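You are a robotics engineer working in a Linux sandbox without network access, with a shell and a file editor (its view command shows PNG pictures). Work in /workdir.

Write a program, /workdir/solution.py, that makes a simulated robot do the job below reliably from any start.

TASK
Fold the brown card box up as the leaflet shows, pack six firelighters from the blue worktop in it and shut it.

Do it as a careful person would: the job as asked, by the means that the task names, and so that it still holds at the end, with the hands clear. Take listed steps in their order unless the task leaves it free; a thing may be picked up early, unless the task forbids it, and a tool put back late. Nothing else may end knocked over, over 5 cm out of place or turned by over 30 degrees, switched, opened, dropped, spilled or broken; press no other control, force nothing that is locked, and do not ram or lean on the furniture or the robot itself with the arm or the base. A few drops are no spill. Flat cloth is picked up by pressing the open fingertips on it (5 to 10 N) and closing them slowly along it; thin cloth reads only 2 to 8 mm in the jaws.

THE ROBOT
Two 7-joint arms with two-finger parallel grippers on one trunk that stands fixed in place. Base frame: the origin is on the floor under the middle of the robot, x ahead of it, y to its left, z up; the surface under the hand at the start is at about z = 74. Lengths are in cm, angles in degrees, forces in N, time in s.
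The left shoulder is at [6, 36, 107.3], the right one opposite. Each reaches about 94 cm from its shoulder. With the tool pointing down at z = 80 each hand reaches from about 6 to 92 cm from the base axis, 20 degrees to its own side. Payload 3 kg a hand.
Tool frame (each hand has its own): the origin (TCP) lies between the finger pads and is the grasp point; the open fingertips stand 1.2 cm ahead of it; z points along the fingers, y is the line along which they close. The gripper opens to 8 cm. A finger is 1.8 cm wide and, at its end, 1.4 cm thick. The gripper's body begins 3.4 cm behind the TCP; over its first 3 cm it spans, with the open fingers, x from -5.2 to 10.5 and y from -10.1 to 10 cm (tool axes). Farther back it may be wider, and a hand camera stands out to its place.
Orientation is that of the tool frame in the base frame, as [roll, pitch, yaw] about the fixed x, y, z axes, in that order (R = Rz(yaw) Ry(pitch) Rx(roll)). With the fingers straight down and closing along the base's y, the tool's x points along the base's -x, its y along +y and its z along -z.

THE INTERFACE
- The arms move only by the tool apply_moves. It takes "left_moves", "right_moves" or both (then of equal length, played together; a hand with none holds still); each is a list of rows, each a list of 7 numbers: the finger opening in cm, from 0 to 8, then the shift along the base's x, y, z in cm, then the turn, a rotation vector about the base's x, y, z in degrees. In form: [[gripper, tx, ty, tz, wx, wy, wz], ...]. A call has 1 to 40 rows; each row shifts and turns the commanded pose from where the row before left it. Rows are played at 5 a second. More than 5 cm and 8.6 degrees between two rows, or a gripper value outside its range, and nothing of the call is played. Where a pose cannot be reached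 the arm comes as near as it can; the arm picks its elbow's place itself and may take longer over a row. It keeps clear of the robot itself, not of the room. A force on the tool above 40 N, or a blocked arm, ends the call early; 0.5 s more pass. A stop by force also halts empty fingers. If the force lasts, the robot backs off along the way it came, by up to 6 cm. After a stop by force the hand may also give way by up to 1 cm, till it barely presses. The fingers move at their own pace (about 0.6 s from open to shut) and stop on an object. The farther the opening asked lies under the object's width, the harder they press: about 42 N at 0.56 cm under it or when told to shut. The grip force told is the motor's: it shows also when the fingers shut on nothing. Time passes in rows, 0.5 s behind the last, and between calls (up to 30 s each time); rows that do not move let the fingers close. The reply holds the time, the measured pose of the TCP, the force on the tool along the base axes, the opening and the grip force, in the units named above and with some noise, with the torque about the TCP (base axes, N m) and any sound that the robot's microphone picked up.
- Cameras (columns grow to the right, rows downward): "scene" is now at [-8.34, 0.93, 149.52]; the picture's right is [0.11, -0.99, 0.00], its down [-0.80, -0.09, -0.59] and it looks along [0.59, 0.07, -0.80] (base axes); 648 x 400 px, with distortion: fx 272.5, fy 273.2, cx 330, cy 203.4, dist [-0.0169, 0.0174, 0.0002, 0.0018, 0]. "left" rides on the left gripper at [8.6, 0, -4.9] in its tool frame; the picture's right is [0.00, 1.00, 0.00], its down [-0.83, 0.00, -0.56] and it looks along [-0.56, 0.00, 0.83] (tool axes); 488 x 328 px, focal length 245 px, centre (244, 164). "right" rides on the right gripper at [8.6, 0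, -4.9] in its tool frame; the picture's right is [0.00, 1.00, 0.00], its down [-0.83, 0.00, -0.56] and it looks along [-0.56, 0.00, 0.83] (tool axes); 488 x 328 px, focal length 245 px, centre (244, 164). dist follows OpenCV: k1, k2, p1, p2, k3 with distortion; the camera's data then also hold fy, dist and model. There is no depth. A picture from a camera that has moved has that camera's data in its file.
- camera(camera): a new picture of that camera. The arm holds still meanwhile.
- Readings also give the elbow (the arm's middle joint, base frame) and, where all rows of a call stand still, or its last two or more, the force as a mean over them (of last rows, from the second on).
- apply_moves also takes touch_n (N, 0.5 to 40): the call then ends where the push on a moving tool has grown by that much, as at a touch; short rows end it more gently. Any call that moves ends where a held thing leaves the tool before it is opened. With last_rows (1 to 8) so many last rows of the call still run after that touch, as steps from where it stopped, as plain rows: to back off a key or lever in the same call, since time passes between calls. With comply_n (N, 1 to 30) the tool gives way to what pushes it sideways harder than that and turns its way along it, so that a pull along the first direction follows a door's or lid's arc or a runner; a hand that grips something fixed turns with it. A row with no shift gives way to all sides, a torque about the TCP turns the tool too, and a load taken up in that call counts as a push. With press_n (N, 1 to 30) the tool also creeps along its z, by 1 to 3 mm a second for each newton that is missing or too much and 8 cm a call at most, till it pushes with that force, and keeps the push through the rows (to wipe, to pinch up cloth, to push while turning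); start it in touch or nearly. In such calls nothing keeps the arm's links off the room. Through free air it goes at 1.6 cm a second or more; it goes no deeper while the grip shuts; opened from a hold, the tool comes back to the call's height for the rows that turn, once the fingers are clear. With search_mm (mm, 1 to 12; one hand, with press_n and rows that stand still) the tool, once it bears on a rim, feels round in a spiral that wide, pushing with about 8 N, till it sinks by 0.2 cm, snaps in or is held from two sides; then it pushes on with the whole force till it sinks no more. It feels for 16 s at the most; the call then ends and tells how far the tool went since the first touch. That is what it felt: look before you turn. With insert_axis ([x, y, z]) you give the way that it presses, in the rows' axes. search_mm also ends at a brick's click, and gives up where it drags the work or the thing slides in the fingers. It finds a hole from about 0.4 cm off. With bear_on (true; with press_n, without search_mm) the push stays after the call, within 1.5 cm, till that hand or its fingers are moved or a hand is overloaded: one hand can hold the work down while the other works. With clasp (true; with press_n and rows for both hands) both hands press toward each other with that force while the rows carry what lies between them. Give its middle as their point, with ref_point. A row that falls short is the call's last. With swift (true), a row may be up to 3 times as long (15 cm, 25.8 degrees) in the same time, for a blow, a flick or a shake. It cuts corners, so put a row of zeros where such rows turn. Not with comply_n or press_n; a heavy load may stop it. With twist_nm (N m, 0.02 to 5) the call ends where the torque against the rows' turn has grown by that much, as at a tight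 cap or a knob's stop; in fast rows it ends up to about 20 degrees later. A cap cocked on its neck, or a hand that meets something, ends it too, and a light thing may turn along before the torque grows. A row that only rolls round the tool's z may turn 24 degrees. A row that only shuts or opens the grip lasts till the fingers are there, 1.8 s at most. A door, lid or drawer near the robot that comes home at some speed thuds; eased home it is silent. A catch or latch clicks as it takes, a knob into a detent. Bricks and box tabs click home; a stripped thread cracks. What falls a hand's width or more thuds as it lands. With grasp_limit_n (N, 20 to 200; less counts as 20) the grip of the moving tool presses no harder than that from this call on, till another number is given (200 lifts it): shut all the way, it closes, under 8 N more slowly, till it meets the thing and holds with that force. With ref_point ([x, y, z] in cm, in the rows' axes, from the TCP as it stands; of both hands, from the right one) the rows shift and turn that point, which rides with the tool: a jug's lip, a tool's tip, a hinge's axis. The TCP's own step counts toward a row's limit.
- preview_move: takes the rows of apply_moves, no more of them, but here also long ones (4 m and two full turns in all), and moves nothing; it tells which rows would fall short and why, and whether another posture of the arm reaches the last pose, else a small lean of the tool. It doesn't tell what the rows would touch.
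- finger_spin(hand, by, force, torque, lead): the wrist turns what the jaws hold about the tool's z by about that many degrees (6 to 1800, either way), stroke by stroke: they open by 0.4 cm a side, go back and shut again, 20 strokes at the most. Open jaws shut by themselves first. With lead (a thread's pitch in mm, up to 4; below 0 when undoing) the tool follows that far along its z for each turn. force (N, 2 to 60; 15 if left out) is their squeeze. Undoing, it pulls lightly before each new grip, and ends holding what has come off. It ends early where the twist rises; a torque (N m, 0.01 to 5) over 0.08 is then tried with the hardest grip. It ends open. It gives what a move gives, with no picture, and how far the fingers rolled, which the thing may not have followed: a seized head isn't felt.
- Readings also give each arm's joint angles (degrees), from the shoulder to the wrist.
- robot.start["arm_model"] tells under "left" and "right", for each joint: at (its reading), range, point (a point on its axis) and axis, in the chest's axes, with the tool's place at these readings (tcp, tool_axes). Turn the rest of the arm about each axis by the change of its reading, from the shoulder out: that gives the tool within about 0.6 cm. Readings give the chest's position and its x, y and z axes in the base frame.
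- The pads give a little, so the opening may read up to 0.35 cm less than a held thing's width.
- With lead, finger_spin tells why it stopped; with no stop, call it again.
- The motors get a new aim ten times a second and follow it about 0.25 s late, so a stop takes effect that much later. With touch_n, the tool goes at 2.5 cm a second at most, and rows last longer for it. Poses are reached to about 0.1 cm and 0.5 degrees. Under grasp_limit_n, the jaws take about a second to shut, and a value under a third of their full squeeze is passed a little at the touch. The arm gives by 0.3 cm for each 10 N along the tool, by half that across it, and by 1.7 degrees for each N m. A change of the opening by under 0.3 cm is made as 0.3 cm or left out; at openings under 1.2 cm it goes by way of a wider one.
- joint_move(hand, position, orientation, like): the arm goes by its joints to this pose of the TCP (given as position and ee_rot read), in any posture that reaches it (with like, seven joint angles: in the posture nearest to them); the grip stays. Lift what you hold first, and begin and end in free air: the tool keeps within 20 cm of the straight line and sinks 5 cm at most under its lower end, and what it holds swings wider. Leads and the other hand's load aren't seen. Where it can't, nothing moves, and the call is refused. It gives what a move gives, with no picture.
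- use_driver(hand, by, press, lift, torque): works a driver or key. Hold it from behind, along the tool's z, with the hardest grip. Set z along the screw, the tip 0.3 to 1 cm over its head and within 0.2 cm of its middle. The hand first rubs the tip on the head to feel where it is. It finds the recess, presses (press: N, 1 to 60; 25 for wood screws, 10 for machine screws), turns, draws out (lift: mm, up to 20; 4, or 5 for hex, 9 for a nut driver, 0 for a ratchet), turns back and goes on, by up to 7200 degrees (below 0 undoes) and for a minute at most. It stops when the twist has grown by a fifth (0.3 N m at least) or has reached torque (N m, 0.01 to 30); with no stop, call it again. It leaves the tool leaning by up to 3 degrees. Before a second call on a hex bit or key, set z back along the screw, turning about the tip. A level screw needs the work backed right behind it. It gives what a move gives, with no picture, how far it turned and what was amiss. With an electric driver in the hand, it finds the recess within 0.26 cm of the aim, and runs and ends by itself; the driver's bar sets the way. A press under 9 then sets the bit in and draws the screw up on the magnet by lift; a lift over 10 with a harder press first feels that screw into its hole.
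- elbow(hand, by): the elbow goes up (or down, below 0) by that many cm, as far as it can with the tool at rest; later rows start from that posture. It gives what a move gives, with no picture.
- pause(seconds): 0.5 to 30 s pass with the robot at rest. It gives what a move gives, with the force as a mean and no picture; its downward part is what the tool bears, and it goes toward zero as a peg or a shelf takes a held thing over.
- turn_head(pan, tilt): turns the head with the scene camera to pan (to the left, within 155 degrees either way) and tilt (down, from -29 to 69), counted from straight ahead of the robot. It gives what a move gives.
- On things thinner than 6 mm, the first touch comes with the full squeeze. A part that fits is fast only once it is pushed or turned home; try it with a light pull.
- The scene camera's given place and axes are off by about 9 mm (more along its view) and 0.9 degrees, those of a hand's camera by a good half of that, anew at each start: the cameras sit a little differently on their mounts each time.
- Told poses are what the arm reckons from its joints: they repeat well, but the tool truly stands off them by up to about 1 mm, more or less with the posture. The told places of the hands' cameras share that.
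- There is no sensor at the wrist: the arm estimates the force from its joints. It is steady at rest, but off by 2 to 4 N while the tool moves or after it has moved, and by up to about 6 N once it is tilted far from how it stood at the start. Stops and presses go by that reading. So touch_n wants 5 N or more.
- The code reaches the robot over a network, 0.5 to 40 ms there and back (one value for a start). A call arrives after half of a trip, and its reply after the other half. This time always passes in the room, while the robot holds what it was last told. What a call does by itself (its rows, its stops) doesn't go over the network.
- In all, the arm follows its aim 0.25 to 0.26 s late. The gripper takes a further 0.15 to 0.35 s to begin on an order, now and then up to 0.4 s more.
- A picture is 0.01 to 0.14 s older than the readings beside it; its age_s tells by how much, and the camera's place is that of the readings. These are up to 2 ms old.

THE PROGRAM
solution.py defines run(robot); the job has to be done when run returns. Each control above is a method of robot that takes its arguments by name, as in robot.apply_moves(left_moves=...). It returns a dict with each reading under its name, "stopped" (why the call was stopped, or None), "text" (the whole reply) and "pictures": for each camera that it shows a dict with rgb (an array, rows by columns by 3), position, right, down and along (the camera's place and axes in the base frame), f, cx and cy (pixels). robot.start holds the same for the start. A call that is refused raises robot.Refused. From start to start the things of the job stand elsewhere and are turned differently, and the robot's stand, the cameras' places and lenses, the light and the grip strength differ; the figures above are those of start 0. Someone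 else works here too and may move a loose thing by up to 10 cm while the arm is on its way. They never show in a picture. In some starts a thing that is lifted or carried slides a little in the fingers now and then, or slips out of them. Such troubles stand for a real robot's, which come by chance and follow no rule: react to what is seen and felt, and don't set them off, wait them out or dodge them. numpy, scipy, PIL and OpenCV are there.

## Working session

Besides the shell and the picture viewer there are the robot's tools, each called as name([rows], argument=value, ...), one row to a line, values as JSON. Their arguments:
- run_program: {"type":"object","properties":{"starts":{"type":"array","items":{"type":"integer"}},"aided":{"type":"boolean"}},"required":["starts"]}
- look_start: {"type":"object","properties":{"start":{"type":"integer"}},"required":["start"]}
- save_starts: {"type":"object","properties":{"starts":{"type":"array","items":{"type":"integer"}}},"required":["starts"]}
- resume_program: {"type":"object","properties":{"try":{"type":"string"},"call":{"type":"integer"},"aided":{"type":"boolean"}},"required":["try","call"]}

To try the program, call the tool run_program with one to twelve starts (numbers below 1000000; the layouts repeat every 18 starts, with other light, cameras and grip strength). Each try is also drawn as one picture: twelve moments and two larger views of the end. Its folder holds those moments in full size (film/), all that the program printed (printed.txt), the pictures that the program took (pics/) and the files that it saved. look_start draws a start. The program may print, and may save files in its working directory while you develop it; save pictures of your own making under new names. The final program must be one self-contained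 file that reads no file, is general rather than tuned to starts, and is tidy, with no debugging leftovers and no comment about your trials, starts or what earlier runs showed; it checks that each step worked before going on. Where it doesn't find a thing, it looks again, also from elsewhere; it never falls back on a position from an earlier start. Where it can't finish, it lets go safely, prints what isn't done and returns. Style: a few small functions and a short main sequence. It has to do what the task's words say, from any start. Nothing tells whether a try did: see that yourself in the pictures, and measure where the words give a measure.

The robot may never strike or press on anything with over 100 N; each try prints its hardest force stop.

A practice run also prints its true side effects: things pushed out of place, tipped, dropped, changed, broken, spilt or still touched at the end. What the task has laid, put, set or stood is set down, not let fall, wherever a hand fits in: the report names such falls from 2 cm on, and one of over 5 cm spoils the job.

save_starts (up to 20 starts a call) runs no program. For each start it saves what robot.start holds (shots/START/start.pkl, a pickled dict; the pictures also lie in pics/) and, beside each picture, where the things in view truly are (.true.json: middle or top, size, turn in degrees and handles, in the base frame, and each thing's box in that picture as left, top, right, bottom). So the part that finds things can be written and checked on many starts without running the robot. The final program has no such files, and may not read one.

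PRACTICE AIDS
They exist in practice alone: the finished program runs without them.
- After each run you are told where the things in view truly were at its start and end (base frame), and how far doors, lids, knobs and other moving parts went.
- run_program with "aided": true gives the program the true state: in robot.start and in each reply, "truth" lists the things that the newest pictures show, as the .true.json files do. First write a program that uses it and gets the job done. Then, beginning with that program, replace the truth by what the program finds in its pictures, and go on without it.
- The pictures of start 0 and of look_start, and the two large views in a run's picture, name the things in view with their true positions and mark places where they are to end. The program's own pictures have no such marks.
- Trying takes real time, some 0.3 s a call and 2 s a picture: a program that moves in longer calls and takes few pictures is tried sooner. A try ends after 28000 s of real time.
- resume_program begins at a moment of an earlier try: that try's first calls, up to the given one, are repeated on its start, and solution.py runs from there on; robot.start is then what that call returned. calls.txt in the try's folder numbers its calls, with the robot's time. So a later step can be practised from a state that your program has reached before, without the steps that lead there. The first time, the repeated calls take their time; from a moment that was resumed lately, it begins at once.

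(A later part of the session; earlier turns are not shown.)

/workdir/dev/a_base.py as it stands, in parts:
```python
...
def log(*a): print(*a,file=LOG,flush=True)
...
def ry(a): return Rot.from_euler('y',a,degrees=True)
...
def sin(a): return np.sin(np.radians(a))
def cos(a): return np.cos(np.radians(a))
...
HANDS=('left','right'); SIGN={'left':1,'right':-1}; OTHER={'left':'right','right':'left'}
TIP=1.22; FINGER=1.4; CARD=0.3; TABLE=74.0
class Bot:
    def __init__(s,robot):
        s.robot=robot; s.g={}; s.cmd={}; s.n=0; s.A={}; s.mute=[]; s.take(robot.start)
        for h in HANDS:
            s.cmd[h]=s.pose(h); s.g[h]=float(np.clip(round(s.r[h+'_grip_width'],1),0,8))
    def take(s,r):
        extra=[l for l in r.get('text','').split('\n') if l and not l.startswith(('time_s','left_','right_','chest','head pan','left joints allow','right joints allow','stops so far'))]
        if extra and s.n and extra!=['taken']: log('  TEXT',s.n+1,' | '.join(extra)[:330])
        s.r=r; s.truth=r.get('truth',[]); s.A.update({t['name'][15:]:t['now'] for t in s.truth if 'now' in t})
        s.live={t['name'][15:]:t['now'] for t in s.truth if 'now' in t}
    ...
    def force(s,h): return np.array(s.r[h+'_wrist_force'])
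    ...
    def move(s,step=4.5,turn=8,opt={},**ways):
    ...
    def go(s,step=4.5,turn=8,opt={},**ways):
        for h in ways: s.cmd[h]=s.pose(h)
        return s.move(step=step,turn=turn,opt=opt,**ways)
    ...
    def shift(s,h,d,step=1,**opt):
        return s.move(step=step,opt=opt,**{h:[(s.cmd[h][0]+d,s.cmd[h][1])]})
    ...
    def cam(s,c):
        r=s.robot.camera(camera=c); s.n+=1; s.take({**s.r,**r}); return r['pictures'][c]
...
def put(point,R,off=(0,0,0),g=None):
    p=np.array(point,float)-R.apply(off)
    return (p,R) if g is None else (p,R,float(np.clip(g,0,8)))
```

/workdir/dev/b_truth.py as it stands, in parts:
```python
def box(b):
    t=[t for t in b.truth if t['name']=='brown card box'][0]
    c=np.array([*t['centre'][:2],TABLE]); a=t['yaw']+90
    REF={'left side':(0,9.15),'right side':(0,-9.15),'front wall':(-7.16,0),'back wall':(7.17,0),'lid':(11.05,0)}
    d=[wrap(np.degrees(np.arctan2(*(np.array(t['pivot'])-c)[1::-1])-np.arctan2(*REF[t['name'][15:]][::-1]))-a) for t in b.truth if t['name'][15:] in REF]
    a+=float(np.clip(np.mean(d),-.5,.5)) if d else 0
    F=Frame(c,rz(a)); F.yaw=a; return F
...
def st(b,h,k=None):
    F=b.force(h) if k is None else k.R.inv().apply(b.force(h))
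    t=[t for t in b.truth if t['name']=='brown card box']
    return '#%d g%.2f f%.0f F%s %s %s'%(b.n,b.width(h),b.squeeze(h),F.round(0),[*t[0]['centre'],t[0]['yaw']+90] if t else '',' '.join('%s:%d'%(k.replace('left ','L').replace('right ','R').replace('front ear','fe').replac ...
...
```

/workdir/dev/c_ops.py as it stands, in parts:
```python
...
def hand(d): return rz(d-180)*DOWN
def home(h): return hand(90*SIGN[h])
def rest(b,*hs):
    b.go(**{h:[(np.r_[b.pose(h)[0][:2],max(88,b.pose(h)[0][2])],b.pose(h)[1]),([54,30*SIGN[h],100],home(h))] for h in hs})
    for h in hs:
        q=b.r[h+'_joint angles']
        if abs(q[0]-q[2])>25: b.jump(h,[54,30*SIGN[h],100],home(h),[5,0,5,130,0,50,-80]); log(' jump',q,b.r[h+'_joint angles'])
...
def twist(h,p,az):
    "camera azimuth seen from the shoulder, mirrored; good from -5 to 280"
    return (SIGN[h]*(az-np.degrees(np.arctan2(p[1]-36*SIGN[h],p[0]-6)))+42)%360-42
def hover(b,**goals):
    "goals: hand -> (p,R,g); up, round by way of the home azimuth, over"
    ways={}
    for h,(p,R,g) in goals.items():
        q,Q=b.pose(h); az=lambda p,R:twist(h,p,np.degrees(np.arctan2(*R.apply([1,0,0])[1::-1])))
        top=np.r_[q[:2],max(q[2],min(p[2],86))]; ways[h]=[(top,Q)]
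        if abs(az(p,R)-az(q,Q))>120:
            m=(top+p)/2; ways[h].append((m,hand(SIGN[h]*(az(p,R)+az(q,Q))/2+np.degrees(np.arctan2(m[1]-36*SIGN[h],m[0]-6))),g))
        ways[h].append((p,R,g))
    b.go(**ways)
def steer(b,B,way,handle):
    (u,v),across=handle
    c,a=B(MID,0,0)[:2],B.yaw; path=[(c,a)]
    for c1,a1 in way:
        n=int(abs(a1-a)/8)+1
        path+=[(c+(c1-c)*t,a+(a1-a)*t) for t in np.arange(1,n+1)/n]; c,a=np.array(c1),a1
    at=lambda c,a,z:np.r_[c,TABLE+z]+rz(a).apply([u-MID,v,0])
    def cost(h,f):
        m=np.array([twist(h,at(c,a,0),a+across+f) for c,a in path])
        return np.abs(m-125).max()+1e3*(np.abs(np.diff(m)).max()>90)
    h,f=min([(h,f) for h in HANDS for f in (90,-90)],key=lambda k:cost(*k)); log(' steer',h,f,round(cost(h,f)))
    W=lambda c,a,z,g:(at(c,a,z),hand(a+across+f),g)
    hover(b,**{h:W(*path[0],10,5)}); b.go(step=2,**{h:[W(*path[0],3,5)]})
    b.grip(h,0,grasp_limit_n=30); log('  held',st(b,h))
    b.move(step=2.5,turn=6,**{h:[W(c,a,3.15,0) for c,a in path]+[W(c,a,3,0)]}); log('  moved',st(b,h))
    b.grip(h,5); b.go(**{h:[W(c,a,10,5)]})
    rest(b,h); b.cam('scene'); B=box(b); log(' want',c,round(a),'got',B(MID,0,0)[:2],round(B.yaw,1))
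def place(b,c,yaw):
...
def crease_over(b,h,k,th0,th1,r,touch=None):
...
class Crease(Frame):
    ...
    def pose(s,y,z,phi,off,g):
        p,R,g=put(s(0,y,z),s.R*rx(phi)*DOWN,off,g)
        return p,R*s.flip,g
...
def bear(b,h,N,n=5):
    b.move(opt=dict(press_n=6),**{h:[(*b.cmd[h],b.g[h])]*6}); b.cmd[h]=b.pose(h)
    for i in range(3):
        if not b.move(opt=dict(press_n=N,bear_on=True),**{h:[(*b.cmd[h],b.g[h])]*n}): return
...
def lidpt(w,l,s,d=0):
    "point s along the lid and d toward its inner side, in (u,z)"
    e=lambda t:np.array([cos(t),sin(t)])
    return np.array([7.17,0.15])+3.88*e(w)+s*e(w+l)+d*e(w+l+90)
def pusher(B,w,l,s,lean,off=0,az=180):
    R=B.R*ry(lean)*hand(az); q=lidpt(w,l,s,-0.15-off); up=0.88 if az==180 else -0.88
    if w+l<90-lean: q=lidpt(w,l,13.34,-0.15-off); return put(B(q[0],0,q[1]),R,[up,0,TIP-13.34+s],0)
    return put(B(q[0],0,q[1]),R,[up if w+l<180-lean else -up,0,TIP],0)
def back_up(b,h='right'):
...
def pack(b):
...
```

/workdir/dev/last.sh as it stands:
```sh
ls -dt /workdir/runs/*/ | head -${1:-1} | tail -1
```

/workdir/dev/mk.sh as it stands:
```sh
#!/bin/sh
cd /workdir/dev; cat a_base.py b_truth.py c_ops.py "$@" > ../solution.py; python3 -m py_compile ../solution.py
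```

```bash
cd /workdir; cat $(dev/last.sh)/log.txt | grep -v ' set \| jump' | cut -c1-200
```

```text
  push #8 g0.00 f29 F[2. 2. 6.] [44.6, 6.0, 74.1, 270.0] Lw:158 lid flap:94
  held #8 g0.00 f29 F[2. 2. 5.] [44.6, 6.0, 74.1, 270.0] Lw:159 lid flap:94
  off #9 g0.00 f29 F[ 1. -1.  0.] [44.6, 6.0, 74.1, 270.0] Lw:95 Rbe:81
  push #12 g0.00 f30 F[-2.  2.  4.] [44.6, 6.0, 74.1, 270.0] lid flap:94 Rw:158
  held #12 g0.00 f29 F[-2.  2.  4.] [44.6, 5.9, 74.1, 270.0] lid flap:94 Rw:158
  off #13 g0.00 f30 F[ 0. -0.  0.] [44.6, 5.9, 74.1, 270.0] Rbe:81 Rw:94
  push #16 g0.00 f30 F[ 1. -1.  6.] [44.6, 5.9, 74.1, 270.0] lid flap:162
  held #16 g0.00 f30 F[ 1. -1.  6.] [44.6, 5.9, 74.1, 270.0] lid flap:162
  off #17 g0.00 f30 F[0. 1. 0.] [44.6, 5.9, 74.1, 270.0] lid flap:97 Rbe:81
 hold #23 g0.00 f27 F[-0. -5. 14.] [44.6, 5.9, 74.1, 270.0] Lbe:82 Rbe:81
 clamp #26 g0.29 f19 F[-1.  1.  1.] [44.6, 5.9, 74.1, 270.0] Lw:90 lid flap:97
 lifted #27 g0.29 f19 F[ 4. -0. -1.] [44.7, 5.9, 74.3, 270.0] Lw:90 lid:7 lid flap:97
 back #28 g0.29 f20 F[-2. -1.  2.] [44.7, 5.9, 74.1, 270.0] Lw:90 lid:7 lid flap:97
 off #30 g2.99 f0 F[ 1. -1.  0.] [44.7, 5.9, 74.1, 270.0] Lbe:82 Lw:90 lid flap:97
  push 42 #33 g0.00 f22 F[ 1. -2. -1.] [44.7, 5.9, 74.1, 270.0] lid:10 lid flap:97 Rw:94
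  push 68 #34 g0.00 f21 F[ 1. -1.  0.] [44.7, 5.9, 74.1, 270.0] lid:11 lid flap:97 Rw:94
  push 92 #35 g0.00 f22 F[ 1. -2.  1.] [44.7, 5.9, 74.1, 270.0] lid:11 lid flap:97 Rw:94
 off #36 g0.00 f22 F[-1. -2.  1.] [44.7, 5.9, 74.1, 270.0] lid flap:97 Rw:94
  TEXT 38 right hand out of reach, approached as far as the arm can: row 13 (row 13: joint 7 at its end (1 is at the shoulder); short by 0.6 cm and 4.0 degrees)
OFF 38 right [-4.79  4.82 -6.32] 90.1
  push 60 #98 g0.00 f0 F[-1. -2. -1.] [44.7, 6.0, 74.1, 270.0] Lw:90 lid:2 lid flap:97 Rw:94
  push 78 #99 g0.00 f0 F[ 0. -3.  0.] [44.7, 6.0, 74.1, 270.0] Lw:90 lid:5 lid flap:97 Rw:94
  push 90 #100 g0.00 f0 F[ 0. -2.  0.] [44.7, 6.0, 74.1, 270.0] Lw:90 lid:6 lid flap:97 Rw:94
  lid 15 #101 g0.00 f1 F[ 1. -2.  1.] [44.7, 6.1, 74.1, 270.0] Lw:90 lid:13 lid flap:97 Rw:94
  lid 30 #102 g0.00 f0 F[ 0. -3.  1.] [44.7, 6.1, 74.2, 270.0] Lw:90 lid:28 lid flap:97 Rw:94
  lid 45 #103 g0.00 f0 F[ 3. -2.  1.] [44.7, 5.8, 75.1, 270.0] back:91 Lw:90 lid:41 lid flap:97 Rw:94
  lid 55 #104 g0.00 f0 F[ 1. -1.  3.] [44.6, 6.1, 74.1, 269.0] Lw:90 lid:53 lid flap:97 Rw:94
  lid 60 #106 g0.00 f1 F[ 0. -1.  3.] [44.6, 6.2, 74.1, 270.0] Lw:90 lid:58 lid flap:97 Rw:94
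  lid 66 #107 g0.00 f0 F[ 1. -2.  1.] [44.6, 6.3, 74.1, 270.0] Lw:90 lid:64 lid flap:97 Rw:94
  lid 72 #108 g0.00 f1 F[-0. -1.  3.] [44.5, 6.4, 74.1, 270.0] Lw:90 lid:70 lid flap:97 Rw:94
  lid 76 #109 g0.00 f0 F[ 1. -2.  3.] [44.5, 6.5, 74.1, 270.0] Lw:90 lid:74 lid flap:97 Rw:94
  lid 80 #110 g0.00 f0 F[ 0. -2.  1.] [44.5, 6.6, 74.1, 270.0] Lw:90 lid:78 lid flap:97 Rw:94
  lid 84 #111 g0.00 f0 F[ 1. -1.  2.] [44.5, 6.6, 74.1, 270.0] Lw:90 lid:82 lid flap:97 Rw:94
  lid 88 #112 g0.00 f0 F[ 0. -0.  2.] [44.5, 6.6, 74.1, 270.0] Lw:90 lid:86 lid flap:97 Rw:94
  lid 91 #113 g0.00 f1 F[ 1. -1.  2.] [44.5, 6.6, 74.1, 270.0] Lw:90 lid:89 lid flap:97 Rw:94
  off #114 g0.00 f0 F[-1. -1.  1.] [44.5, 6.6, 74.1, 270.0] Lw:90 lid:85 lid flap:97 Rw:94
  off #115 g0.00 f1 F[1. 0. 0.] [44.5, 6.6, 74.1, 270.0] Lw:90 lid:52 lid flap:97 Rw:94
```

```bash
cd /workdir; tail -12 runs/051_start1/calls.txt; cat > dev/e29.py <<'EOF'
def run(robot):
    b=Bot(robot); h='right'; b.mute=[]
    for N in (6,12,20,30):
        b.move(opt=dict(press_n=N),**{h:[(*b.cmd[h],0)]*10}); b.cmd[h]=b.pose(h); log(N,b.pose(h)[0],st(b,h),b.live)
    b.take(b.robot.pause(seconds=8))
    for i in range(3): b.shift(h,[0,0,0.6],step=0.3); log('  off',st(b,h))
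    b.shift(h,[0,0,12],step=2); log('  off',st(b,h))
    rest(b,*HANDS); b.cam('scene')
EOF
dev/mk.sh e29.py
```

```text
600 1786.9 s apply_moves
601 1788.0 s apply_moves
602 1789.1 s apply_moves
603 1790.2 s apply_moves
604 1791.3 s apply_moves
605 1792.5 s apply_moves
606 1801.0 s pause
607 1802.3 s apply_moves
608 1804.0 s apply_moves
609 1810.4 s apply_moves
610 1812.6 s joint_move
611 1812.6 s camera
```

resume_program(try="runs/051_start1", call=605, aided=true)

```text
start 1: the program ran to its end; ended at 1824 s after 12 calls; force stops 0; side effects: none; picture: runs/052_start1/film.png
truly, at the start (base frame, cm): brown card box middle [46.3, -0.4, 74.1], turned -125.0 degrees; firelighter middle [37.2, 35.0, 75.3], turned -6.0 degrees; brown card box inside top [46.5, -0.5, 74.3], turned -125.0 degrees; firelighter middle [37.4, 24.2, 75.3], turned -78.0 degrees; firelighter middle [58.5, -30.3, 75.3], turned 84.0 degrees; firelighter middle [50.2, -28.5, 75.3], turned 168.0 degrees; firelighter middle [32.3, -26.0, 75.3], turned 84.0 degrees; firelighter middle [45.2, 28.1, 75.3], turned 3.0 degrees; brown card box right lid wing middle [55.3, -19.0, 74.1], turned to 0.0 degrees (shut 90.0, open 0.0); brown card box right back ear middle [47.4, -14.6, 74.1], turned to 0.0 degrees (shut 90.0, open 0.0); brown card box left front ear middle [45.0, 14.0, 74.1], turned to 0.0 degrees (shut 90.0, open 0.0); brown card box left side middle [52.7, 8.8, 74.1], turned to 0.0 degrees (shut 90.0, open 0.0); brown card box lid middle [60.9, -10.5, 74.1], turned to 0.0 degrees (shut 90.0, open 0.0); brown card box lid flap middle [67.6, -15.1, 74.1], turned to 0.0 degrees (shut 90.0, open 0.0); brown card box left back ear middle [60.1, 3.6, 74.1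], turned to 0.0 degrees (shut 90.0, open 0.0); brown card box back wall middle [53.8, -5.6, 74.1], turned to -0.0 degrees (shut 90.0, open 0.0)
truly, at the end (base frame, cm): brown card box middle [44.6, 6.8, 74.1], turned 180.0 degrees; firelighter middle [49.8, 4.0, 75.6], turned -6.0 degrees; brown card box inside top [44.6, 6.6, 74.3], turned 180.0 degrees; firelighter middle [39.4, 4.1, 75.6], turned 1.0 degrees; firelighter middle [44.7, 3.9, 75.6], turned -77.0 degrees; firelighter middle [49.7, 9.0, 75.6], turned 83.0 degrees; firelighter middle [39.5, 8.9, 75.6], turned 168.0 degrees; firelighter middle [44.6, 8.9, 75.6], turned 84.0 degrees; brown card box wall top middle [44.6, 13.6, 78.1], turned to 89.1 degrees (shut 90.0, open 0.0); brown card box front wall middle [44.6, 13.9, 76.1], turned to 89.2 degrees (shut 90.0, open 0.0); brown card box inner wall middle [44.6, 13.2, 76.1], turned to 89.9 degrees (shut 90.0, open 0.0); brown card box lid flap middle [44.6, 2.3, 89.4], turned to 96.8 degrees (shut 90.0, open 0.0); brown card box left side middle [53.8, 6.7, 76.1], turned to 89.4 degrees (shut 90.0, open 0.0); brown card box left lid wing middle [53.3, 0.5, 83.4], turned to 90.0 degrees (shut 90.0, open 0.0); brown card box lid middle [44.6, -1.0, 83.6], turned to 55.0 degrees (shut 90.0, open 0.0); brown card box right side middle [35.4, 6.8, 76.1], turned to 89.4 degrees (shut 90.0, open 0.0)
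truly, parts that move: brown card box right lid wing turns from 90 (shut) to 0 (open) degrees: 0 at the start, 0 to 158.3 on the way, 94.2 at the end; brown card box right back ear turns from 90 (shut) to 0 (open) degrees: 0 at the start, 0 to 84.3 on the way, 84.2 at the end; brown card box left front ear turns from 90 (shut) to 0 (open) degrees: 0 at the start, 0 to 0 on the way, 0 at the end; brown card box left side turns from 90 (shut) to 0 (open) degrees: 0 at the start, 0 to 89.5 on the way, 89.4 at the end; brown card box lid turns from 90 (shut) to 0 (open) degrees: 0 at the start, -0.6 to 92.9 on the way, 55 at the end; brown card box lid flap turns from 90 (shut) to 0 (open) degrees: 0 at the start, 0 to 161.7 on the way, 96.8 at the end; brown card box left back ear turns from 90 (shut) to 0 (open) degrees: 0 at the start, 0 to 84.6 on the way, 84.3 at the end; brown card box back wall turns from 90 (shut) to 0 (open) degrees: -0 at the start, -0 to 90.7 on the way, 90.6 at the end
```

```bash
cd /workdir; cat $(dev/last.sh)/log.txt | grep -v ' set \| jump' | cut -c1-300
```

```text
6 [44.66 11.49 78.9 ] #1 g0.00 f0 F[-0. -0.  4.] [44.5, 6.6, 74.1, 270.0] front:89 inner:90 Lw:90 Lside:89 lid:92 lid flap:97 Rw:94 wall top:89 {'wall top': 89.1, 'inner wall': 89.9, 'lid flap': 96.8, 'front wall': 89.2, 'lid': 92.3, 'left lid wing': 90.0, 'right lid wing': 94.3, 'left side': 89.2}
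12 [44.66 11.5  78.87] #2 g0.00 f0 F[-2. -2. 11.] [44.5, 6.6, 74.1, 270.0] front:89 inner:90 Lw:90 Lside:89 lid:92 lid flap:97 Rw:94 wall top:89 {'wall top': 89.1, 'inner wall': 89.9, 'lid flap': 97.0, 'front wall': 89.2, 'lid': 92.3, 'left lid wing': 90.0, 'right lid wing': 94.3, 'left side': 89.3}
20 [44.73 11.58 78.86] #3 g0.00 f1 F[-5. -5. 18.] [44.6, 6.7, 74.1, 270.0] front:89 inner:90 Lw:90 Lside:89 lid:92 lid flap:97 Rw:94 wall top:89 {'wall top': 89.1, 'inner wall': 89.9, 'lid flap': 97.4, 'front wall': 89.2, 'lid': 92.3, 'left lid wing': 90.0, 'right lid wing': 94.3, 'left side': 89.3}
30 [44.74 11.6  78.83] #4 g0.00 f1 F[-8. -8. 29.] [44.6, 6.7, 74.1, 270.0] front:89 inner:90 Lw:90 Lside:89 lid:92 lid flap:98 Rw:94 wall top:89 {'wall top': 89.1, 'inner wall': 89.9, 'lid flap': 98.4, 'front wall': 89.2, 'lid': 92.3, 'left lid wing': 90.0, 'right lid wing': 94.3, 'left side': 89.3}
  off #5 g0.00 f0 F[-2. -2. 15.] [44.6, 6.8, 74.1, 270.0] front:89 inner:90 Lw:90 Lside:89 lid:93 lid flap:102 Rw:94 wall top:89
  off #6 g0.00 f0 F[ 0. -1.  3.] [44.6, 6.8, 74.1, 270.0] front:89 inner:90 Lw:90 Lside:89 lid:93 lid flap:102 Rw:94 wall top:89
  off #7 g0.00 f0 F[ 0. -1.  1.] [44.6, 6.8, 74.1, 270.0] front:89 inner:90 Lw:90 Lside:89 lid:90 lid flap:97 Rw:94 wall top:89
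  off #8 g0.00 f0 F[-1. -0.  1.] [44.6, 6.8, 74.1, 270.0] front:89 inner:90 Lw:90 Lside:89 lid:55 lid flap:97 Rw:94 wall top:89
```

```bash
cd /workdir
cat > dev/e30.py <<'EOF'
def lid_over(b,wing):
    B=box(b)
    H=lambda z:put(B(-1,0,CARD+z),hand(90),[0,0,TIP],0)
    hover(b,left=H(9)); b.go(step=3,left=[H(0.4)]); bear(b,'left',20,8)
    for name,th in (('left lid wing',wing),('right lid wing',wing)):
        k=Crease(box(b),name,'right')
        crease_over(b,'right',k,66,th,2.3)
    rest(b,*HANDS); b.cam('scene')
def flappt(w,l,f,r):
    e=lambda t:np.array([cos(t),sin(t)])
    return lidpt(w,l,13.34)+r*e(w+l+f)+0.15*e(w+l+f-90)
def shut(b,h='right',s=11.8):
    B=box(b); o=OTHER[h]
    H=lambda z,du=0:put(B(-7.35+du,0,3.3+z),B.R*ry(-45)*hand(180),[-0.88,0,TIP],0)
    hover(b,**{o:H(8,-2)}); b.go(step=3,**{o:[H(0,-2),H(0)]})
    P=lambda w,l,off=0:pusher(B,w,l,s,50,off,az=0)
    p,R,g=P(42,0,3); hover(b,**{h:(p+B.R.apply([6,0,10]),R,0)}); b.go(step=2,**{h:[(p+B.R.apply([4,0,2]),R,0),P(42,0,3),P(42,0)]})
    b.move(step=1,**{h:[P(w,0) for w in range(48,89,8)]}); log('  push',st(b,h,B))
    for l in (20,35,48):
        b.move(step=0.7,turn=4,**{h:[P(87,t) for t in (l-10,l-5,l)]}); log('  lid',l,st(b,h,B))
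    b.move(**{o:[H(0,-6)]})
    b.move(step=0.7,turn=4,**{h:[P(87,t) for t in (55,63)]}); log('  lid',st(b,h,B))
    def T(l,f,lean,off=0,w=87,r=2.2):
        q=flappt(w,l,f,r); return put(B(q[0],0,q[1]),B.R*ry(-lean)*hand(180),[-0.88,0,TIP+off],0)
    b.move(step=2,**{o:[H(8,-6),T(62,68,30,3)]}); b.move(step=0.5,**{o:[T(63,68,30),T(66,68,30)]}); log('  take',st(b,o,B))
    K=lambda z,du:put(B(7.5+du,0,3.0+z),B.R*ry(25)*hand(0),[-0.88,0,TIP],0)
    p,R,g=P(87,63,2)
    b.move(step=1.5,**{h:[(p,R,0),K(6,2),K(0,2)]}); log('  away',st(b,o,B))
    b.move(step=0.5,**{h:[K(0,0)]}); log('  stop',st(b,h,B))
    for l,f,lean in ((67,78,25),(68,88,20),(70,98,15),(73,104,15),(77,103,15),(80,101,15),(81.5,100,15)):
        b.move(step=0.25,turn=3,**{o:[T(l,f,lean)]}); log('  tuck',l,f,st(b,o,B),B.R.inv().apply(b.force(h)).round())
    b.shift(o,B.R.apply([-2,0,0.3]),step=0.25); log('  let',st(b,o,B))
    D=lambda z:put(B(-4.6,0,z),B.R*ry(-5)*hand(180),[0,0,TIP],0)
    b.shift(o,[0,0,6],step=2); b.move(step=2,**{o:[D(10),D(7)]}); log('  over',st(b,o,B))
    b.move(step=0.3,**{o:[D(3.9)]}); log('  down',st(b,o,B))
    b.take(b.robot.pause(seconds=8)); b.move(step=0.5,**{h:[K(0,3)]}); log('  free',st(b,o,B))
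    b.shift(o,[0,0,1],step=0.3); log('  off',st(b,o,B)); b.shift(o,[0,0,12],step=2); log('  off',st(b,o,B))
def run(robot):
    b=Bot(robot); b.edge=22.6; b.cam('scene'); b.handle=((0,9.15),90); b.mute=['front','inner','top','side']
    place(b,np.array([b.edge+22,0]),-90)
    lid_over(b,163); back_up(b)
    pack(b); shut(b); rest(b,*HANDS); b.cam('scene'); log(st(b,'left'))
    b.take(b.robot.pause(seconds=30)); log(st(b,'left'))
    B=box(b); b.go(right=[(B(20,0,16),B.R*ry(10)*hand(0),8)]); b.cam('right'); log(b.live)
EOF
dev/mk.sh e30.py
```

```text
(no output)
```

resume_program(try="runs/045_start1", call=414, aided=true)

```text
start 1: the program ran to its end; ended at 1672 s after 137 calls; force stops 0; side effects: firelighter was let fall 4 cm into its place; picture: runs/053_start1/film.png
truly, at the start (base frame, cm): brown card box middle [46.3, -0.4, 74.1], turned -125.0 degrees; firelighter middle [37.2, 35.0, 75.3], turned -6.0 degrees; brown card box inside top [46.5, -0.5, 74.3], turned -125.0 degrees; firelighter middle [37.4, 24.2, 75.3], turned -78.0 degrees; firelighter middle [58.5, -30.3, 75.3], turned 84.0 degrees; firelighter middle [50.2, -28.5, 75.3], turned 168.0 degrees; firelighter middle [32.3, -26.0, 75.3], turned 84.0 degrees; firelighter middle [45.2, 28.1, 75.3], turned 3.0 degrees; brown card box right lid wing middle [55.3, -19.0, 74.1], turned to 0.0 degrees (shut 90.0, open 0.0); brown card box right back ear middle [47.4, -14.6, 74.1], turned to 0.0 degrees (shut 90.0, open 0.0); brown card box left front ear middle [45.0, 14.0, 74.1], turned to 0.0 degrees (shut 90.0, open 0.0); brown card box left side middle [52.7, 8.8, 74.1], turned to 0.0 degrees (shut 90.0, open 0.0); brown card box lid middle [60.9, -10.5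, 74.1], turned to 0.0 degrees (shut 90.0, open 0.0); brown card box lid flap middle [67.6, -15.1, 74.1], turned to 0.0 degrees (shut 90.0, open 0.0); brown card box left back ear middle [60.1, 3.6, 74.1], turned to 0.0 degrees (shut 90.0, open 0.0); brown card box back wall middle [53.8, -5.6, 74.1], turned to -0.0 degrees (shut 90.0, open 0.0)
truly, at the end (base frame, cm): brown card box middle [42.8, 14.6, 74.1], turned -173.0 degrees; firelighter middle [48.4, 12.3, 75.6], turned 0.0 degrees; brown card box inside top [42.9, 14.4, 74.3], turned -173.0 degrees; firelighter middle [38.1, 11.3, 75.6], turned 9.0 degrees; firelighter middle [43.4, 11.8, 75.6], turned -70.0 degrees; firelighter middle [36.6, -44.1, 75.3], turned 84.0 degrees; firelighter middle [42.8, -23.0, 75.3], turned 168.0 degrees; firelighter middle [54.6, -44.1, 75.3], turned 84.0 degrees; brown card box lid flap middle [44.0, 5.4, 91.1], turned to 68.3 degrees (shut 90.0, open 0.0); brown card box lid middle [44.1, 4.5, 83.8], turned to 35.4 degrees (shut 90.0, open 0.0); brown card box right lid wing middle [35.4, 4.8, 84.2], turned to 93.5 degrees (shut 90.0, open 0.0); brown card box left lid wing middle [52.6, 7.0, 84.2], turned to 90.0 degrees (shut 90.0, open 0.0); brown card box back wall middle [43.9, 6.2, 75.7], turned to 50.4 degrees (shut 90.0, open 0.0); brown card box right back ear middle [36.8, 6.7, 76.1], turned to 85.5 degrees (shut 90.0, open 0.0); brown card box left back ear middle [50.6, 8.5, 76.1], turned to 85.6 degrees (shut 90.0, open 0.0); brown card box right side middle [33.7, 13.4, 76.1], turned to 88.8 degrees (shut 90.0, open 0.0)
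truly, parts that move: brown card box right lid wing turns from 90 (shut) to 0 (open) degrees: 0 at the start, 0 to 158.2 on the way, 93.5 at the end; brown card box right back ear turns from 90 (shut) to 0 (open) degrees: 0 at the start, 0 to 89.7 on the way, 85.5 at the end; brown card box left front ear turns from 90 (shut) to 0 (open) degrees: 0 at the start, 0 to 0 on the way, 0 at the end; brown card box left side turns from 90 (shut) to 0 (open) degrees: 0 at the start, 0 to 89.4 on the way, 89 at the end; brown card box lid turns from 90 (shut) to 0 (open) degrees: 0 at the start, -0.6 to 65 on the way, 35.4 at the end; brown card box lid flap turns from 90 (shut) to 0 (open) degrees: 0 at the start, 0 to 87.3 on the way, 68.3 at the end; brown card box left back ear turns from 90 (shut) to 0 (open) degrees: 0 at the start, 0 to 89.7 on the way, 85.6 at the end; brown card box back wall turns from 90 (shut) to 0 (open) degrees: -0 at the start, -0.1 to 90.7 on the way, 50.4 at the end
```

```bash
cd /workdir; cat $(dev/last.sh)/log.txt | grep -v ' set \| jump' | tail -32| cut -c1-220
```

```text
OFF 91 right [  5.   -36.16   1.12] 3.0
OFF 92 right [  5.   -36.18   1.12] 3.0
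  TEXT 93 right hand out of reach, approached as far as the arm can: row 2 (row 2: joint 1, 6 at its end (1 is at the shoulder); short by 2.1 cm and 1.0 degrees)
OFF 93 right [  4.56 -34.41  -3.1 ] 3.7
  TEXT 94 right hand out of reach, approached as far as the arm can: row 1 (row 1: joint 1, 6 at its end (1 is at the shoulder); short by 3.4 cm and 1.0 degrees)
OFF 94 right [ -5.75  18.74 -19.56] 3.7
  TEXT 95 right hand out of reach, approached as far as the arm can: row 2 (row 2: joint 1, 6 at its end (1 is at the shoulder); short by 3.3 cm and 1.0 degrees)
OFF 95 right [ -5.27   4.5  -18.53] 44.6
  push #102 g0.00 f8 F[ 2. -2.  1.] [43.2, 11.5, 74.1, -83.0] Lw:90 lid:6 lid flap:68 Rw:94
  lid 20 #103 g0.00 f9 F[ 2. -3.  1.] [43.2, 11.6, 74.2, -83.0] Lw:90 lid:14 lid flap:68 Rw:94
  lid 35 #104 g0.00 f9 F[ 1. -3.  3.] [43.2, 11.5, 74.1, -83.0] back:91 Lw:90 lid:30 lid flap:68 Rw:94
  lid 48 #105 g0.00 f9 F[ 2. -3.  2.] [43.3, 11.2, 75.2, -83.0] back:91 Lw:90 lid:42 lid flap:68 Rw:94
  lid #107 g0.00 f9 F[ 1. -2.  4.] [42.8, 14.7, 74.1, -83.0] back:91 Lw:90 lid:49 lid flap:68 Rw:94
  take #109 g0.00 f3 F[-1.  1.  2.] [43.2, 11.8, 74.1, -83.0] back:91 Lw:90 lid:62 lid flap:82 Rw:94
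  away #110 g0.00 f4 F[0. 1. 2.] [43.2, 11.6, 74.1, -83.0] back:90 Lbe:90 lid:62 lid flap:79 Rbe:90
  stop #111 g0.00 f9 F[ 1. -0.  1.] [43.2, 11.6, 74.1, -83.0] back:90 Lbe:90 lid:62 lid flap:79 Rbe:90
  tuck 67 78 #112 g0.00 f4 F[-1.  1.  0.] [43.3, 11.3, 74.2, -83.0] back:90 Lbe:90 lid:64 lid flap:79 Rbe:90 [ 0. -0.  1.]
  tuck 68 88 #113 g0.00 f4 F[-2.  1.  1.] [43.3, 11.2, 74.1, -83.0] back:90 Lbe:90 lid:65 lid flap:87 Rbe:90 [ 1. -0.  1.]
  tuck 70 98 #114 g0.00 f4 F[-1.  1.  1.] [43.1, 13.0, 74.1, -83.0] back:65 Lbe:87 Lw:90 lid:38 Rbe:87 [-1. -1.  1.]
  tuck 73 104 #115 g0.00 f4 F[0. 1. 0.] [43.1, 13.0, 74.1, -83.0] back:64 Lbe:87 Lw:90 lid:38 Rbe:87 [-1. -1.  1.]
  tuck 77 103 #116 g0.00 f4 F[-0.  1.  0.] [43.1, 13.0, 74.1, -83.0] back:64 Lbe:87 lid:39 Rbe:87 [-0. -1.  1.]
  tuck 80 101 #117 g0.00 f4 F[ 1.  1. -0.] [43.0, 13.0, 74.1, -83.0] back:64 Lbe:87 lid:39 Rbe:87 [-0. -1.  1.]
  tuck 81.5 100 #118 g0.00 f4 F[1. 1. 1.] [43.0, 13.0, 74.1, -83.0] back:63 Lbe:87 lid:39 Rbe:87 [-0. -1.  1.]
  let #119 g0.00 f4 F[ 1.  1. -1.] [42.8, 14.6, 74.1, -83.0] back:55 Lbe:86 lid:38 Rbe:86
  over #121 g0.00 f4 F[-0.  1.  1.] [42.8, 14.6, 74.1, -83.0] back:55 Lbe:86 lid:38 Rbe:86
  down #122 g0.00 f4 F[ 1. -0.  0.] [42.8, 14.6, 74.1, -83.0] back:55 Lbe:86 lid:37 Rbe:86
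  free #123 g0.00 f4 F[ 1. -0.  0.] [42.8, 14.6, 74.1, -83.0] back:50 Lbe:86 lid:35
  off #124 g0.00 f4 F[-0.  1. -2.] [42.8, 14.6, 74.1, -83.0] back:50 Lbe:86 lid:35
  off #125 g0.00 f4 F[-1.  1. -0.] [42.8, 14.6, 74.1, -83.0] back:50 Lbe:86 Lw:90 lid:35 lid flap:68 Rbe:86 Rw:94
#129 g0.00 f4 F[ 1. -1. -0.] [42.8, 14.6, 74.1, -83.0] Lbe:86 Lw:90 lid:35 lid flap:68
#129 g0.00 f4 F[ 1. -1. -0.] [42.8, 14.6, 74.1, -83.0] Lbe:86 Lw:90 lid:35 lid flap:68
{'lid flap': 68.3, 'lid': 35.4, 'right lid wing': 93.5, 'left lid wing': 90.0, 'back wall': 50.4, 'right back ear': 85.5, 'left back ear': 85.6, 'right side': 88.8}
```

```bash
cd /workdir; cat $(dev/last.sh)/log.txt | sed -n '14,40p'| cut -c1-200;  grep -n camera runs/053_start1/calls.txt | tail -7
```

```text
 back #32 g0.29 f19 F[-1.  0.  3.] [44.6, 5.8, 74.1, 270.0] Lw:90 lid:7 lid flap:68
 off #34 g2.99 f0 F[0. 0. 0.] [44.6, 5.8, 74.1, 270.0] Lbe:82 Lw:90
  push 42 #37 g0.00 f24 F[ 1. -2. -1.] [44.6, 5.8, 74.1, 270.0] lid:10 lid flap:68 Rw:94
  push 68 #38 g0.00 f24 F[ 1. -3. -0.] [44.6, 5.8, 74.1, 270.0] lid:11 lid flap:68 Rw:94
  push 92 #39 g0.00 f24 F[ 0. -2.  1.] [44.6, 5.8, 74.1, 270.0] lid:11 lid flap:68 Rw:94
 off #40 g0.00 f24 F[ 0. -3.  2.] [44.6, 5.8, 74.1, 270.0] lid flap:68 Rw:94
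  TEXT 42 right hand out of reach, approached as far as the arm can: row 13 (row 13: joint 7 at its end (1 is at the shoulder); short by 0.6 cm and 4.0 degrees)
OFF 42 right [-4.86  4.79 -6.29] 90.1
 set #48 g4.52 f19 F[ 0.  1. -0.] [44.6, 5.9, 74.1, 270.0] back:42 Lbe:84 Lw:90 Rbe:84
 set #56 g4.51 f18 F[1. 1. 0.] [44.7, 5.9, 74.1, 270.0] back:42 Lbe:84 Rbe:84 Rw:94
 set #64 g4.49 f19 F[-0.  1.  0.] [44.5, 6.0, 74.1, 270.0] back:42 Lbe:84 Rbe:84
  TEXT 69 right hand out of reach, approached as far as the arm can: row 2 (row 2: joint 7 at its end (1 is at the shoulder); short by 2.8 cm and 7.0 degrees)
OFF 69 right [12.23 18.3   7.34] 51.8
  TEXT 70 right hand out of reach, approached as far as the arm can: row 2 (row 2: joint 7 at its end (1 is at the shoulder); short by 1.9 cm and 4.0 degrees)
OFF 70 right [11.28 17.05 15.72] 48.5
OFF 71 right [11.26 17.05 15.72] 48.4
  TEXT 72 right hand out of reach, approached as far as the arm can: row 1 (row 1: joint 7 at its end (1 is at the shoulder); short by 2.6 cm and 6.0 degrees)
OFF 72 right [ -2.07 -35.48  10.9 ] 47.7
  TEXT 73 right hand out of reach, approached as far as the arm can: row 16 (row 16: joint 1, 7 at its end (1 is at the shoulder); short by 1.1 cm and 1.0 degrees)
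OFF 73 right [ -1.23 -21.87   9.51] 29.4
 set #73 g0.00 f30 F[ 1. -1.  2.] [44.0, 8.3, 74.1, -89.0] back:40 Lbe:84 Lw:90 lid flap:68 Rbe:84 Rw:94
OFF 74 right [ -1.22 -21.9    9.51] 29.4
  TEXT 75 right hand out of reach, approached as far as the arm can: row 2 (row 2: joint 1, 6, 7 at its end (1 is at the shoulder); short by 1.8 cm and 3.0 degrees)
OFF 75 right [ -1.01 -20.02   4.93] 26.9
  TEXT 76 right hand out of reach, approached as far as the arm can: row 1 (row 1: joint 1, 6, 7 at its end (1 is at the shoulder); short by 3.6 cm and 4.0 degrees)
OFF 76 right [ 12.12  32.39 -11.9 ] 27.0
  TEXT 77 right hand out of reach, approached as far as the arm can: row 8 (row 8: joint 5, 6 at its end (1 is at the shoulder); short by 1.0 cm and 1.0 degrees)
415:415 1345.2 s camera
423:423 1358.0 s camera
439:439 1406.6 s camera
461:461 1461.6 s camera
515:515 1573.1 s camera
548:548 1639.3 s camera
551:551 1671.7 s camera
```

```bash
cd /workdir; python3 - <<'EOF'
s=open('dev/c_ops.py').read()
i=s.index('def hover(b'); j=s.index('def steer')
s=s[:i]+'''def split(R):
    z=R.apply([0,0,1]); ax=np.cross([0,0,-1],z); n=np.linalg.norm(ax)
    swing=ax/max(n,1e-9)*np.arctan2(n,-z[2]); x=(Rot.from_rotvec(-swing)*R).apply([1,0,0])
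    return swing,np.degrees(np.arctan2(x[1],x[0]))
def hover(b,**goals):
    ways={}
    for h,(p,R,g) in goals.items():
        q,Q=b.pose(h); (s0,a0),(s1,a1)=split(Q),split(R); t0,t1=twist(h,q,a0),twist(h,p,a1)
        q=np.r_[q[:2],max(q[2],b.clear)]; top=np.r_[p[:2],max(p[2],b.clear)]; ways[h]=[(q,Q)]
        for t in np.linspace(0,1,2+int(abs(t1-t0)/60))[1:]:
            m=q+(top-q)*t
            ways[h].append((m,Rot.from_rotvec(s0+(s1-s0)*t)*hand(SIGN[h]*(t0+(t1-t0)*t)+np.degrees(np.arctan2(m[1]-36*SIGN[h],m[0]-6))),g))
        ways[h].append((p,R,g))
    b.go(**ways)
'''+s[j:]
s=s.replace("b.go(**{h:[(np.r_[b.pose(h)[0][:2],max(88,b.pose(h)[0][2])],b.pose(h)[1]),([54,30*SIGN[h],100],home(h))] for h in hs})","hover(b,**{h:(np.array([54,30*SIGN[h],100]),home(h),b.g[h]) for h in hs})")
open('dev/c_ops.py','w').write(s)
s=open('dev/a_base.py').read()
s=s.replace("s.mute=[];","s.mute=[]; s.clear=88;")
open('dev/a_base.py','w').write(s)
s=open('dev/e30.py').read()
i=s.index('def shut'); j=s.index('def run')
s=s[:i]+'''def shut(b,h='right',s=11.8):
    B=box(b); o=OTHER[h]
    F=lambda q,lean,off=0:put(B(q[0],0,q[1]),B.R*ry(-lean)*hand(0),[0.88,0,TIP+off],0)
    hover(b,**{o:F((-10,11),52)}); b.go(step=3,**{o:[F((-10,3.3),52),F((-7.35,3.3),52)]})
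    P=lambda w,l,off=0:pusher(B,w,l,s,50,off,az=0)
    p,R,g=P(42,0,3); hover(b,**{h:(p+B.R.apply([6,0,10]),R,0)}); b.go(step=2,**{h:[(p+B.R.apply([4,0,2]),R,0),P(42,0,3),P(42,0)]})
    b.move(step=1,**{h:[P(w,0) for w in range(48,89,8)]}); log('  push',st(b,h,B))
    for w,l in ((86,20),(85,35),(84,48),(85,58),(86,67)):
        b.move(step=0.7,turn=4,**{h:[P(w,t) for t in (l-8,l-4,l)]}); log('  lid',l,st(b,h,B))
    T=lambda l,f,lean,off=0:F(flappt(90,l,f,1.8),lean,off)
    b.move(step=2,**{o:[F((-10,3.3),52),T(63,68,52,3)]}); log('  up',st(b,o,B))
    b.move(step=0.5,**{o:[T(63,68,52),T(65,76,52)]}); log('  take',st(b,o,B))
    K=lambda z,du:put(B(7.4+du,0,3.0+z),B.R*ry(30)*hand(0),[-0.88,0,TIP],0)
    b.move(step=1.5,**{h:[P(86,67,2),K(6,2),K(0,2)]}); log('  away',st(b,o,B))
    b.move(step=0.5,**{h:[K(0,0)]}); log('  stop',st(b,h,B))
    for l,f,lean in ((67,80,40),(68,88,30),(70,98,22),(73,104,15),(77,103,12),(80,101,12),(82.5,100,12)):
        b.move(step=0.25,turn=3,**{o:[T(l,f,lean)]}); log('  tuck',l,f,st(b,o,B),B.R.inv().apply(b.force(h)).round())
    b.shift(o,B.R.apply([-2,0,0.3]),step=0.25); log('  let',st(b,o,B))
    D=lambda z:F((-3.8,z),12)
    b.shift(o,[0,0,6],step=2); b.move(step=2,**{o:[D(10),D(7)]}); log('  over',st(b,o,B))
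    b.move(step=0.3,**{o:[D(4.1)]}); log('  down',st(b,o,B))
    b.take(b.robot.pause(seconds=8)); b.move(step=0.5,**{h:[K(0,3)]}); log('  free',st(b,o,B))
    b.shift(o,[0,0,1],step=0.3); log('  off',st(b,o,B)); b.shift(o,[0,0,12],step=2); log('  off',st(b,o,B))
def run(robot):
    b=Bot(robot); b.edge=22.6; b.clear=96; b.cam('scene'); b.handle=((0,9.15),90); b.mute=['front','inner','top','side']
    rest(b,*HANDS); b.cam('scene')
    pack(b); shut(b); rest(b,*HANDS); b.cam('scene'); log(st(b,'left'))
    b.take(b.robot.pause(seconds=30)); b.cam('scene'); log(st(b,'left'))
    B=box(b); b.go(right=[(B(20,0,16),B.R*ry(10)*hand(0),8)]); b.cam('right'); log(b.live)
'''
open('dev/e31.py','w').write(s)
EOF
dev/mk.sh e31.py; sed -n 458,462p runs/053_start1/calls.txt
```

```text
458 1456.6 s apply_moves
459 1458.5 s apply_moves
460 1461.6 s apply_moves
461 1461.6 s camera
462 1463.5 s apply_moves
```

resume_program(try="runs/053_start1", call=459, aided=true)

```text
start 1: the program ran to its end; ended at 1691 s after 92 calls; force stops 0; side effects: none; picture: runs/054_start1/film.png
truly, at the start (base frame, cm): brown card box middle [46.3, -0.4, 74.1], turned -125.0 degrees; firelighter middle [37.2, 35.0, 75.3], turned -6.0 degrees; brown card box inside top [46.5, -0.5, 74.3], turned -125.0 degrees; firelighter middle [37.4, 24.2, 75.3], turned -78.0 degrees; firelighter middle [58.5, -30.3, 75.3], turned 84.0 degrees; firelighter middle [50.2, -28.5, 75.3], turned 168.0 degrees; firelighter middle [32.3, -26.0, 75.3], turned 84.0 degrees; firelighter middle [45.2, 28.1, 75.3], turned 3.0 degrees; brown card box right lid wing middle [55.3, -19.0, 74.1], turned to 0.0 degrees (shut 90.0, open 0.0); brown card box right back ear middle [47.4, -14.6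, 74.1], turned to 0.0 degrees (shut 90.0, open 0.0); brown card box left front ear middle [45.0, 14.0, 74.1], turned to 0.0 degrees (shut 90.0, open 0.0); brown card box left side middle [52.7, 8.8, 74.1], turned to 0.0 degrees (shut 90.0, open 0.0); brown card box lid middle [60.9, -10.5, 74.1], turned to 0.0 degrees (shut 90.0, open 0.0); brown card box lid flap middle [67.6, -15.1, 74.1], turned to 0.0 degrees (shut 90.0, open 0.0); brown card box left back ear middle [60.1, 3.6, 74.1], turned to 0.0 degrees (shut 90.0, open 0.0); brown card box back wall middle [53.8, -5.6, 74.1], turned to -0.0 degrees (shut 90.0, open 0.0)
truly, at the end (base frame, cm): brown card box middle [44.7, 10.2, 74.1], turned 179.0 degrees; firelighter middle [49.8, 7.2, 75.6], turned -7.0 degrees; brown card box inside top [44.7, 10.1, 74.3], turned 179.0 degrees; firelighter middle [39.4, 7.3, 75.6], turned 1.0 degrees; firelighter middle [44.8, 7.2, 75.6], turned -77.0 degrees; firelighter middle [50.0, 12.2, 75.6], turned 83.0 degrees; firelighter middle [39.6, 12.1, 75.6], turned 169.0 degrees; firelighter middle [44.7, 12.3, 75.6], turned 84.0 degrees; brown card box lid flap middle [44.5, 0.2, 91.0], turned to 69.6 degrees (shut 90.0, open 0.0); brown card box lid middle [44.5, -0.3, 83.7], turned to 33.8 degrees (shut 90.0, open 0.0); brown card box right lid wing middle [35.9, 1.3, 84.1], turned to 93.4 degrees (shut 90.0, open 0.0); brown card box left lid wing middle [53.2, 1.0, 84.1], turned to 90.0 degrees (shut 90.0, open 0.0); brown card box back wall middle [44.5, 1.8, 75.6], turned to 49.1 degrees (shut 90.0, open 0.0); brown card box right back ear middle [37.6, 3.4, 76.1], turned to 85.5 degrees (shut 90.0, open 0.0); brown card box left back ear middle [51.5, 3.1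, 76.1], turned to 85.5 degrees (shut 90.0, open 0.0); brown card box right side middle [35.5, 10.4, 76.1], turned to 89.0 degrees (shut 90.0, open 0.0)
truly, parts that move: brown card box right lid wing turns from 90 (shut) to 0 (open) degrees: 0 at the start, 0 to 158.2 on the way, 93.4 at the end; brown card box right back ear turns from 90 (shut) to 0 (open) degrees: 0 at the start, 0 to 89.6 on the way, 85.5 at the end; brown card box left front ear turns from 90 (shut) to 0 (open) degrees: 0 at the start, 0 to 0 on the way, 0 at the end; brown card box left side turns from 90 (shut) to 0 (open) degrees: 0 at the start, 0 to 89.4 on the way, 89 at the end; brown card box lid turns from 90 (shut) to 0 (open) degrees: 0 at the start, -0.6 to 67.7 on the way, 33.8 at the end; brown card box lid flap turns from 90 (shut) to 0 (open) degrees: 0 at the start, 0 to 84.2 on the way, 69.6 at the end; brown card box left back ear turns from 90 (shut) to 0 (open) degrees: 0 at the start, 0 to 89.6 on the way, 85.5 at the end; brown card box back wall turns from 90 (shut) to 0 (open) degrees: -0 at the start, -0.1 to 90.7 on the way, 49.1 at the end
```

```bash
cd /workdir; cat $(dev/last.sh)/log.txt | grep -v ' set \| jump' | tail -32| cut -c1-220
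```

```text
  push #60 g0.00 f0 F[ 0. -2.  0.] [44.5, 6.1, 74.1, 269.0] Lw:90 lid:6 lid flap:68 Rw:94
  lid 20 #61 g0.00 f0 F[ 1. -3.  1.] [44.6, 6.1, 74.1, 269.0] Lw:90 lid:13 lid flap:68 Rw:94
  lid 35 #62 g0.00 f0 F[ 2. -2.  3.] [44.6, 6.1, 74.1, 269.0] Lw:90 lid:27 lid flap:68 Rw:94
  lid 48 #63 g0.00 f0 F[ 2. -3.  0.] [44.5, 5.8, 75.1, 269.0] back:91 Lw:90 lid:38 lid flap:68 Rw:94
  lid 58 #64 g0.00 f0 F[ 1. -2.  3.] [44.6, 6.1, 74.1, 269.0] Lw:90 lid:51 lid flap:68 Rw:94
  lid 67 #65 g0.00 f0 F[ 0. -2.  2.] [44.6, 6.1, 74.1, 269.0] Lw:90 lid:62 lid flap:68 Rw:94
  up #66 g0.00 f6 F[ 1.  1. -1.] [44.6, 6.1, 74.1, 269.0] Lw:90 lid:62 lid flap:68 Rw:94
  take #67 g0.00 f6 F[1. 1. 1.] [44.6, 6.1, 74.1, 269.0] Lw:90 lid:64 lid flap:78 Rw:94
  away #68 g0.00 f6 F[ 1.  1. -0.] [44.6, 6.1, 74.1, 269.0] back:90 Lbe:90 lid:64 lid flap:78 Rbe:90
  stop #69 g0.00 f0 F[ 1. -2.  2.] [44.6, 6.1, 74.1, 269.0] back:90 Lbe:90 lid:64 lid flap:78 Rbe:90
  tuck 67 80 #70 g0.00 f6 F[0. 2. 0.] [44.5, 6.0, 74.1, 269.0] back:89 Lbe:89 lid:66 lid flap:80 Rbe:89 [ 1. -2.  2.]
  tuck 68 88 #71 g0.00 f6 F[-2.  0.  2.] [44.5, 6.0, 74.1, 269.0] back:88 Lbe:89 lid:68 lid flap:84 Rbe:89 [ 2. -2.  2.]
  tuck 70 98 #72 g0.00 f6 F[-0.  1.  0.] [44.5, 6.9, 74.1, 269.0] back:69 Lbe:88 lid:43 lid flap:77 Rbe:88 [ 2. -1.  2.]
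  tuck 73 104 #73 g0.00 f6 F[-1.  2.  3.] [44.6, 7.1, 74.1, 269.0] back:66 Lbe:87 Lw:90 lid:45 Rbe:87 [ 3. -2.  1.]
  tuck 77 103 #74 g0.00 f6 F[-0.  1. -0.] [44.6, 7.4, 74.1, 269.0] back:62 Lbe:87 Lw:90 lid:39 Rbe:87 [ 1. -1.  2.]
  tuck 80 101 #75 g0.00 f6 F[-0.  2.  2.] [44.6, 7.4, 74.1, 269.0] back:62 Lbe:87 lid:39 Rbe:87 [ 1. -1.  2.]
  tuck 82.5 100 #76 g0.00 f6 F[-1. -2. 12.] [44.6, 7.5, 74.1, 269.0] back:61 Lbe:87 lid:39 Rbe:87 [ 1. -1.  2.]
  let #77 g0.00 f6 F[3. 1. 6.] [44.6, 9.3, 74.1, 269.0] back:51 Lbe:86 lid:38 Rbe:86
  over #79 g0.00 f6 F[-1.  1.  2.] [44.7, 10.1, 74.1, 269.0] back:49 Lbe:86 lid:34 Rbe:86
  down #80 g0.00 f6 F[0. 1. 1.] [44.7, 10.2, 74.1, 269.0] back:49 Lbe:86 lid:34 Rbe:86
  free #81 g0.00 f6 F[0. 1. 1.] [44.7, 10.2, 74.1, 269.0] back:49 lid:34 Rbe:86
  off #82 g0.00 f6 F[-0.  0. -1.] [44.7, 10.2, 74.1, 269.0] back:49 lid:34 Rbe:86
  off #83 g0.00 f6 F[ 0.  1. -1.] [44.7, 10.2, 74.1, 269.0] back:49 Lbe:86 Lw:90 lid:34 lid flap:70 Rbe:86 Rw:93
#87 g0.00 f6 F[ 2. -0. -0.] [44.7, 10.2, 74.1, 269.0] Lw:90 lid:34 lid flap:70
#88 g0.00 f6 F[ 2. -0.  0.] [44.7, 10.2, 74.1, 269.0] Lw:90 lid:34 lid flap:70
{'lid flap': 69.6, 'lid': 33.8, 'right lid wing': 93.4, 'left lid wing': 90.0, 'back wall': 49.1, 'right back ear': 85.5, 'left back ear': 85.5, 'right side': 89.0}
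```

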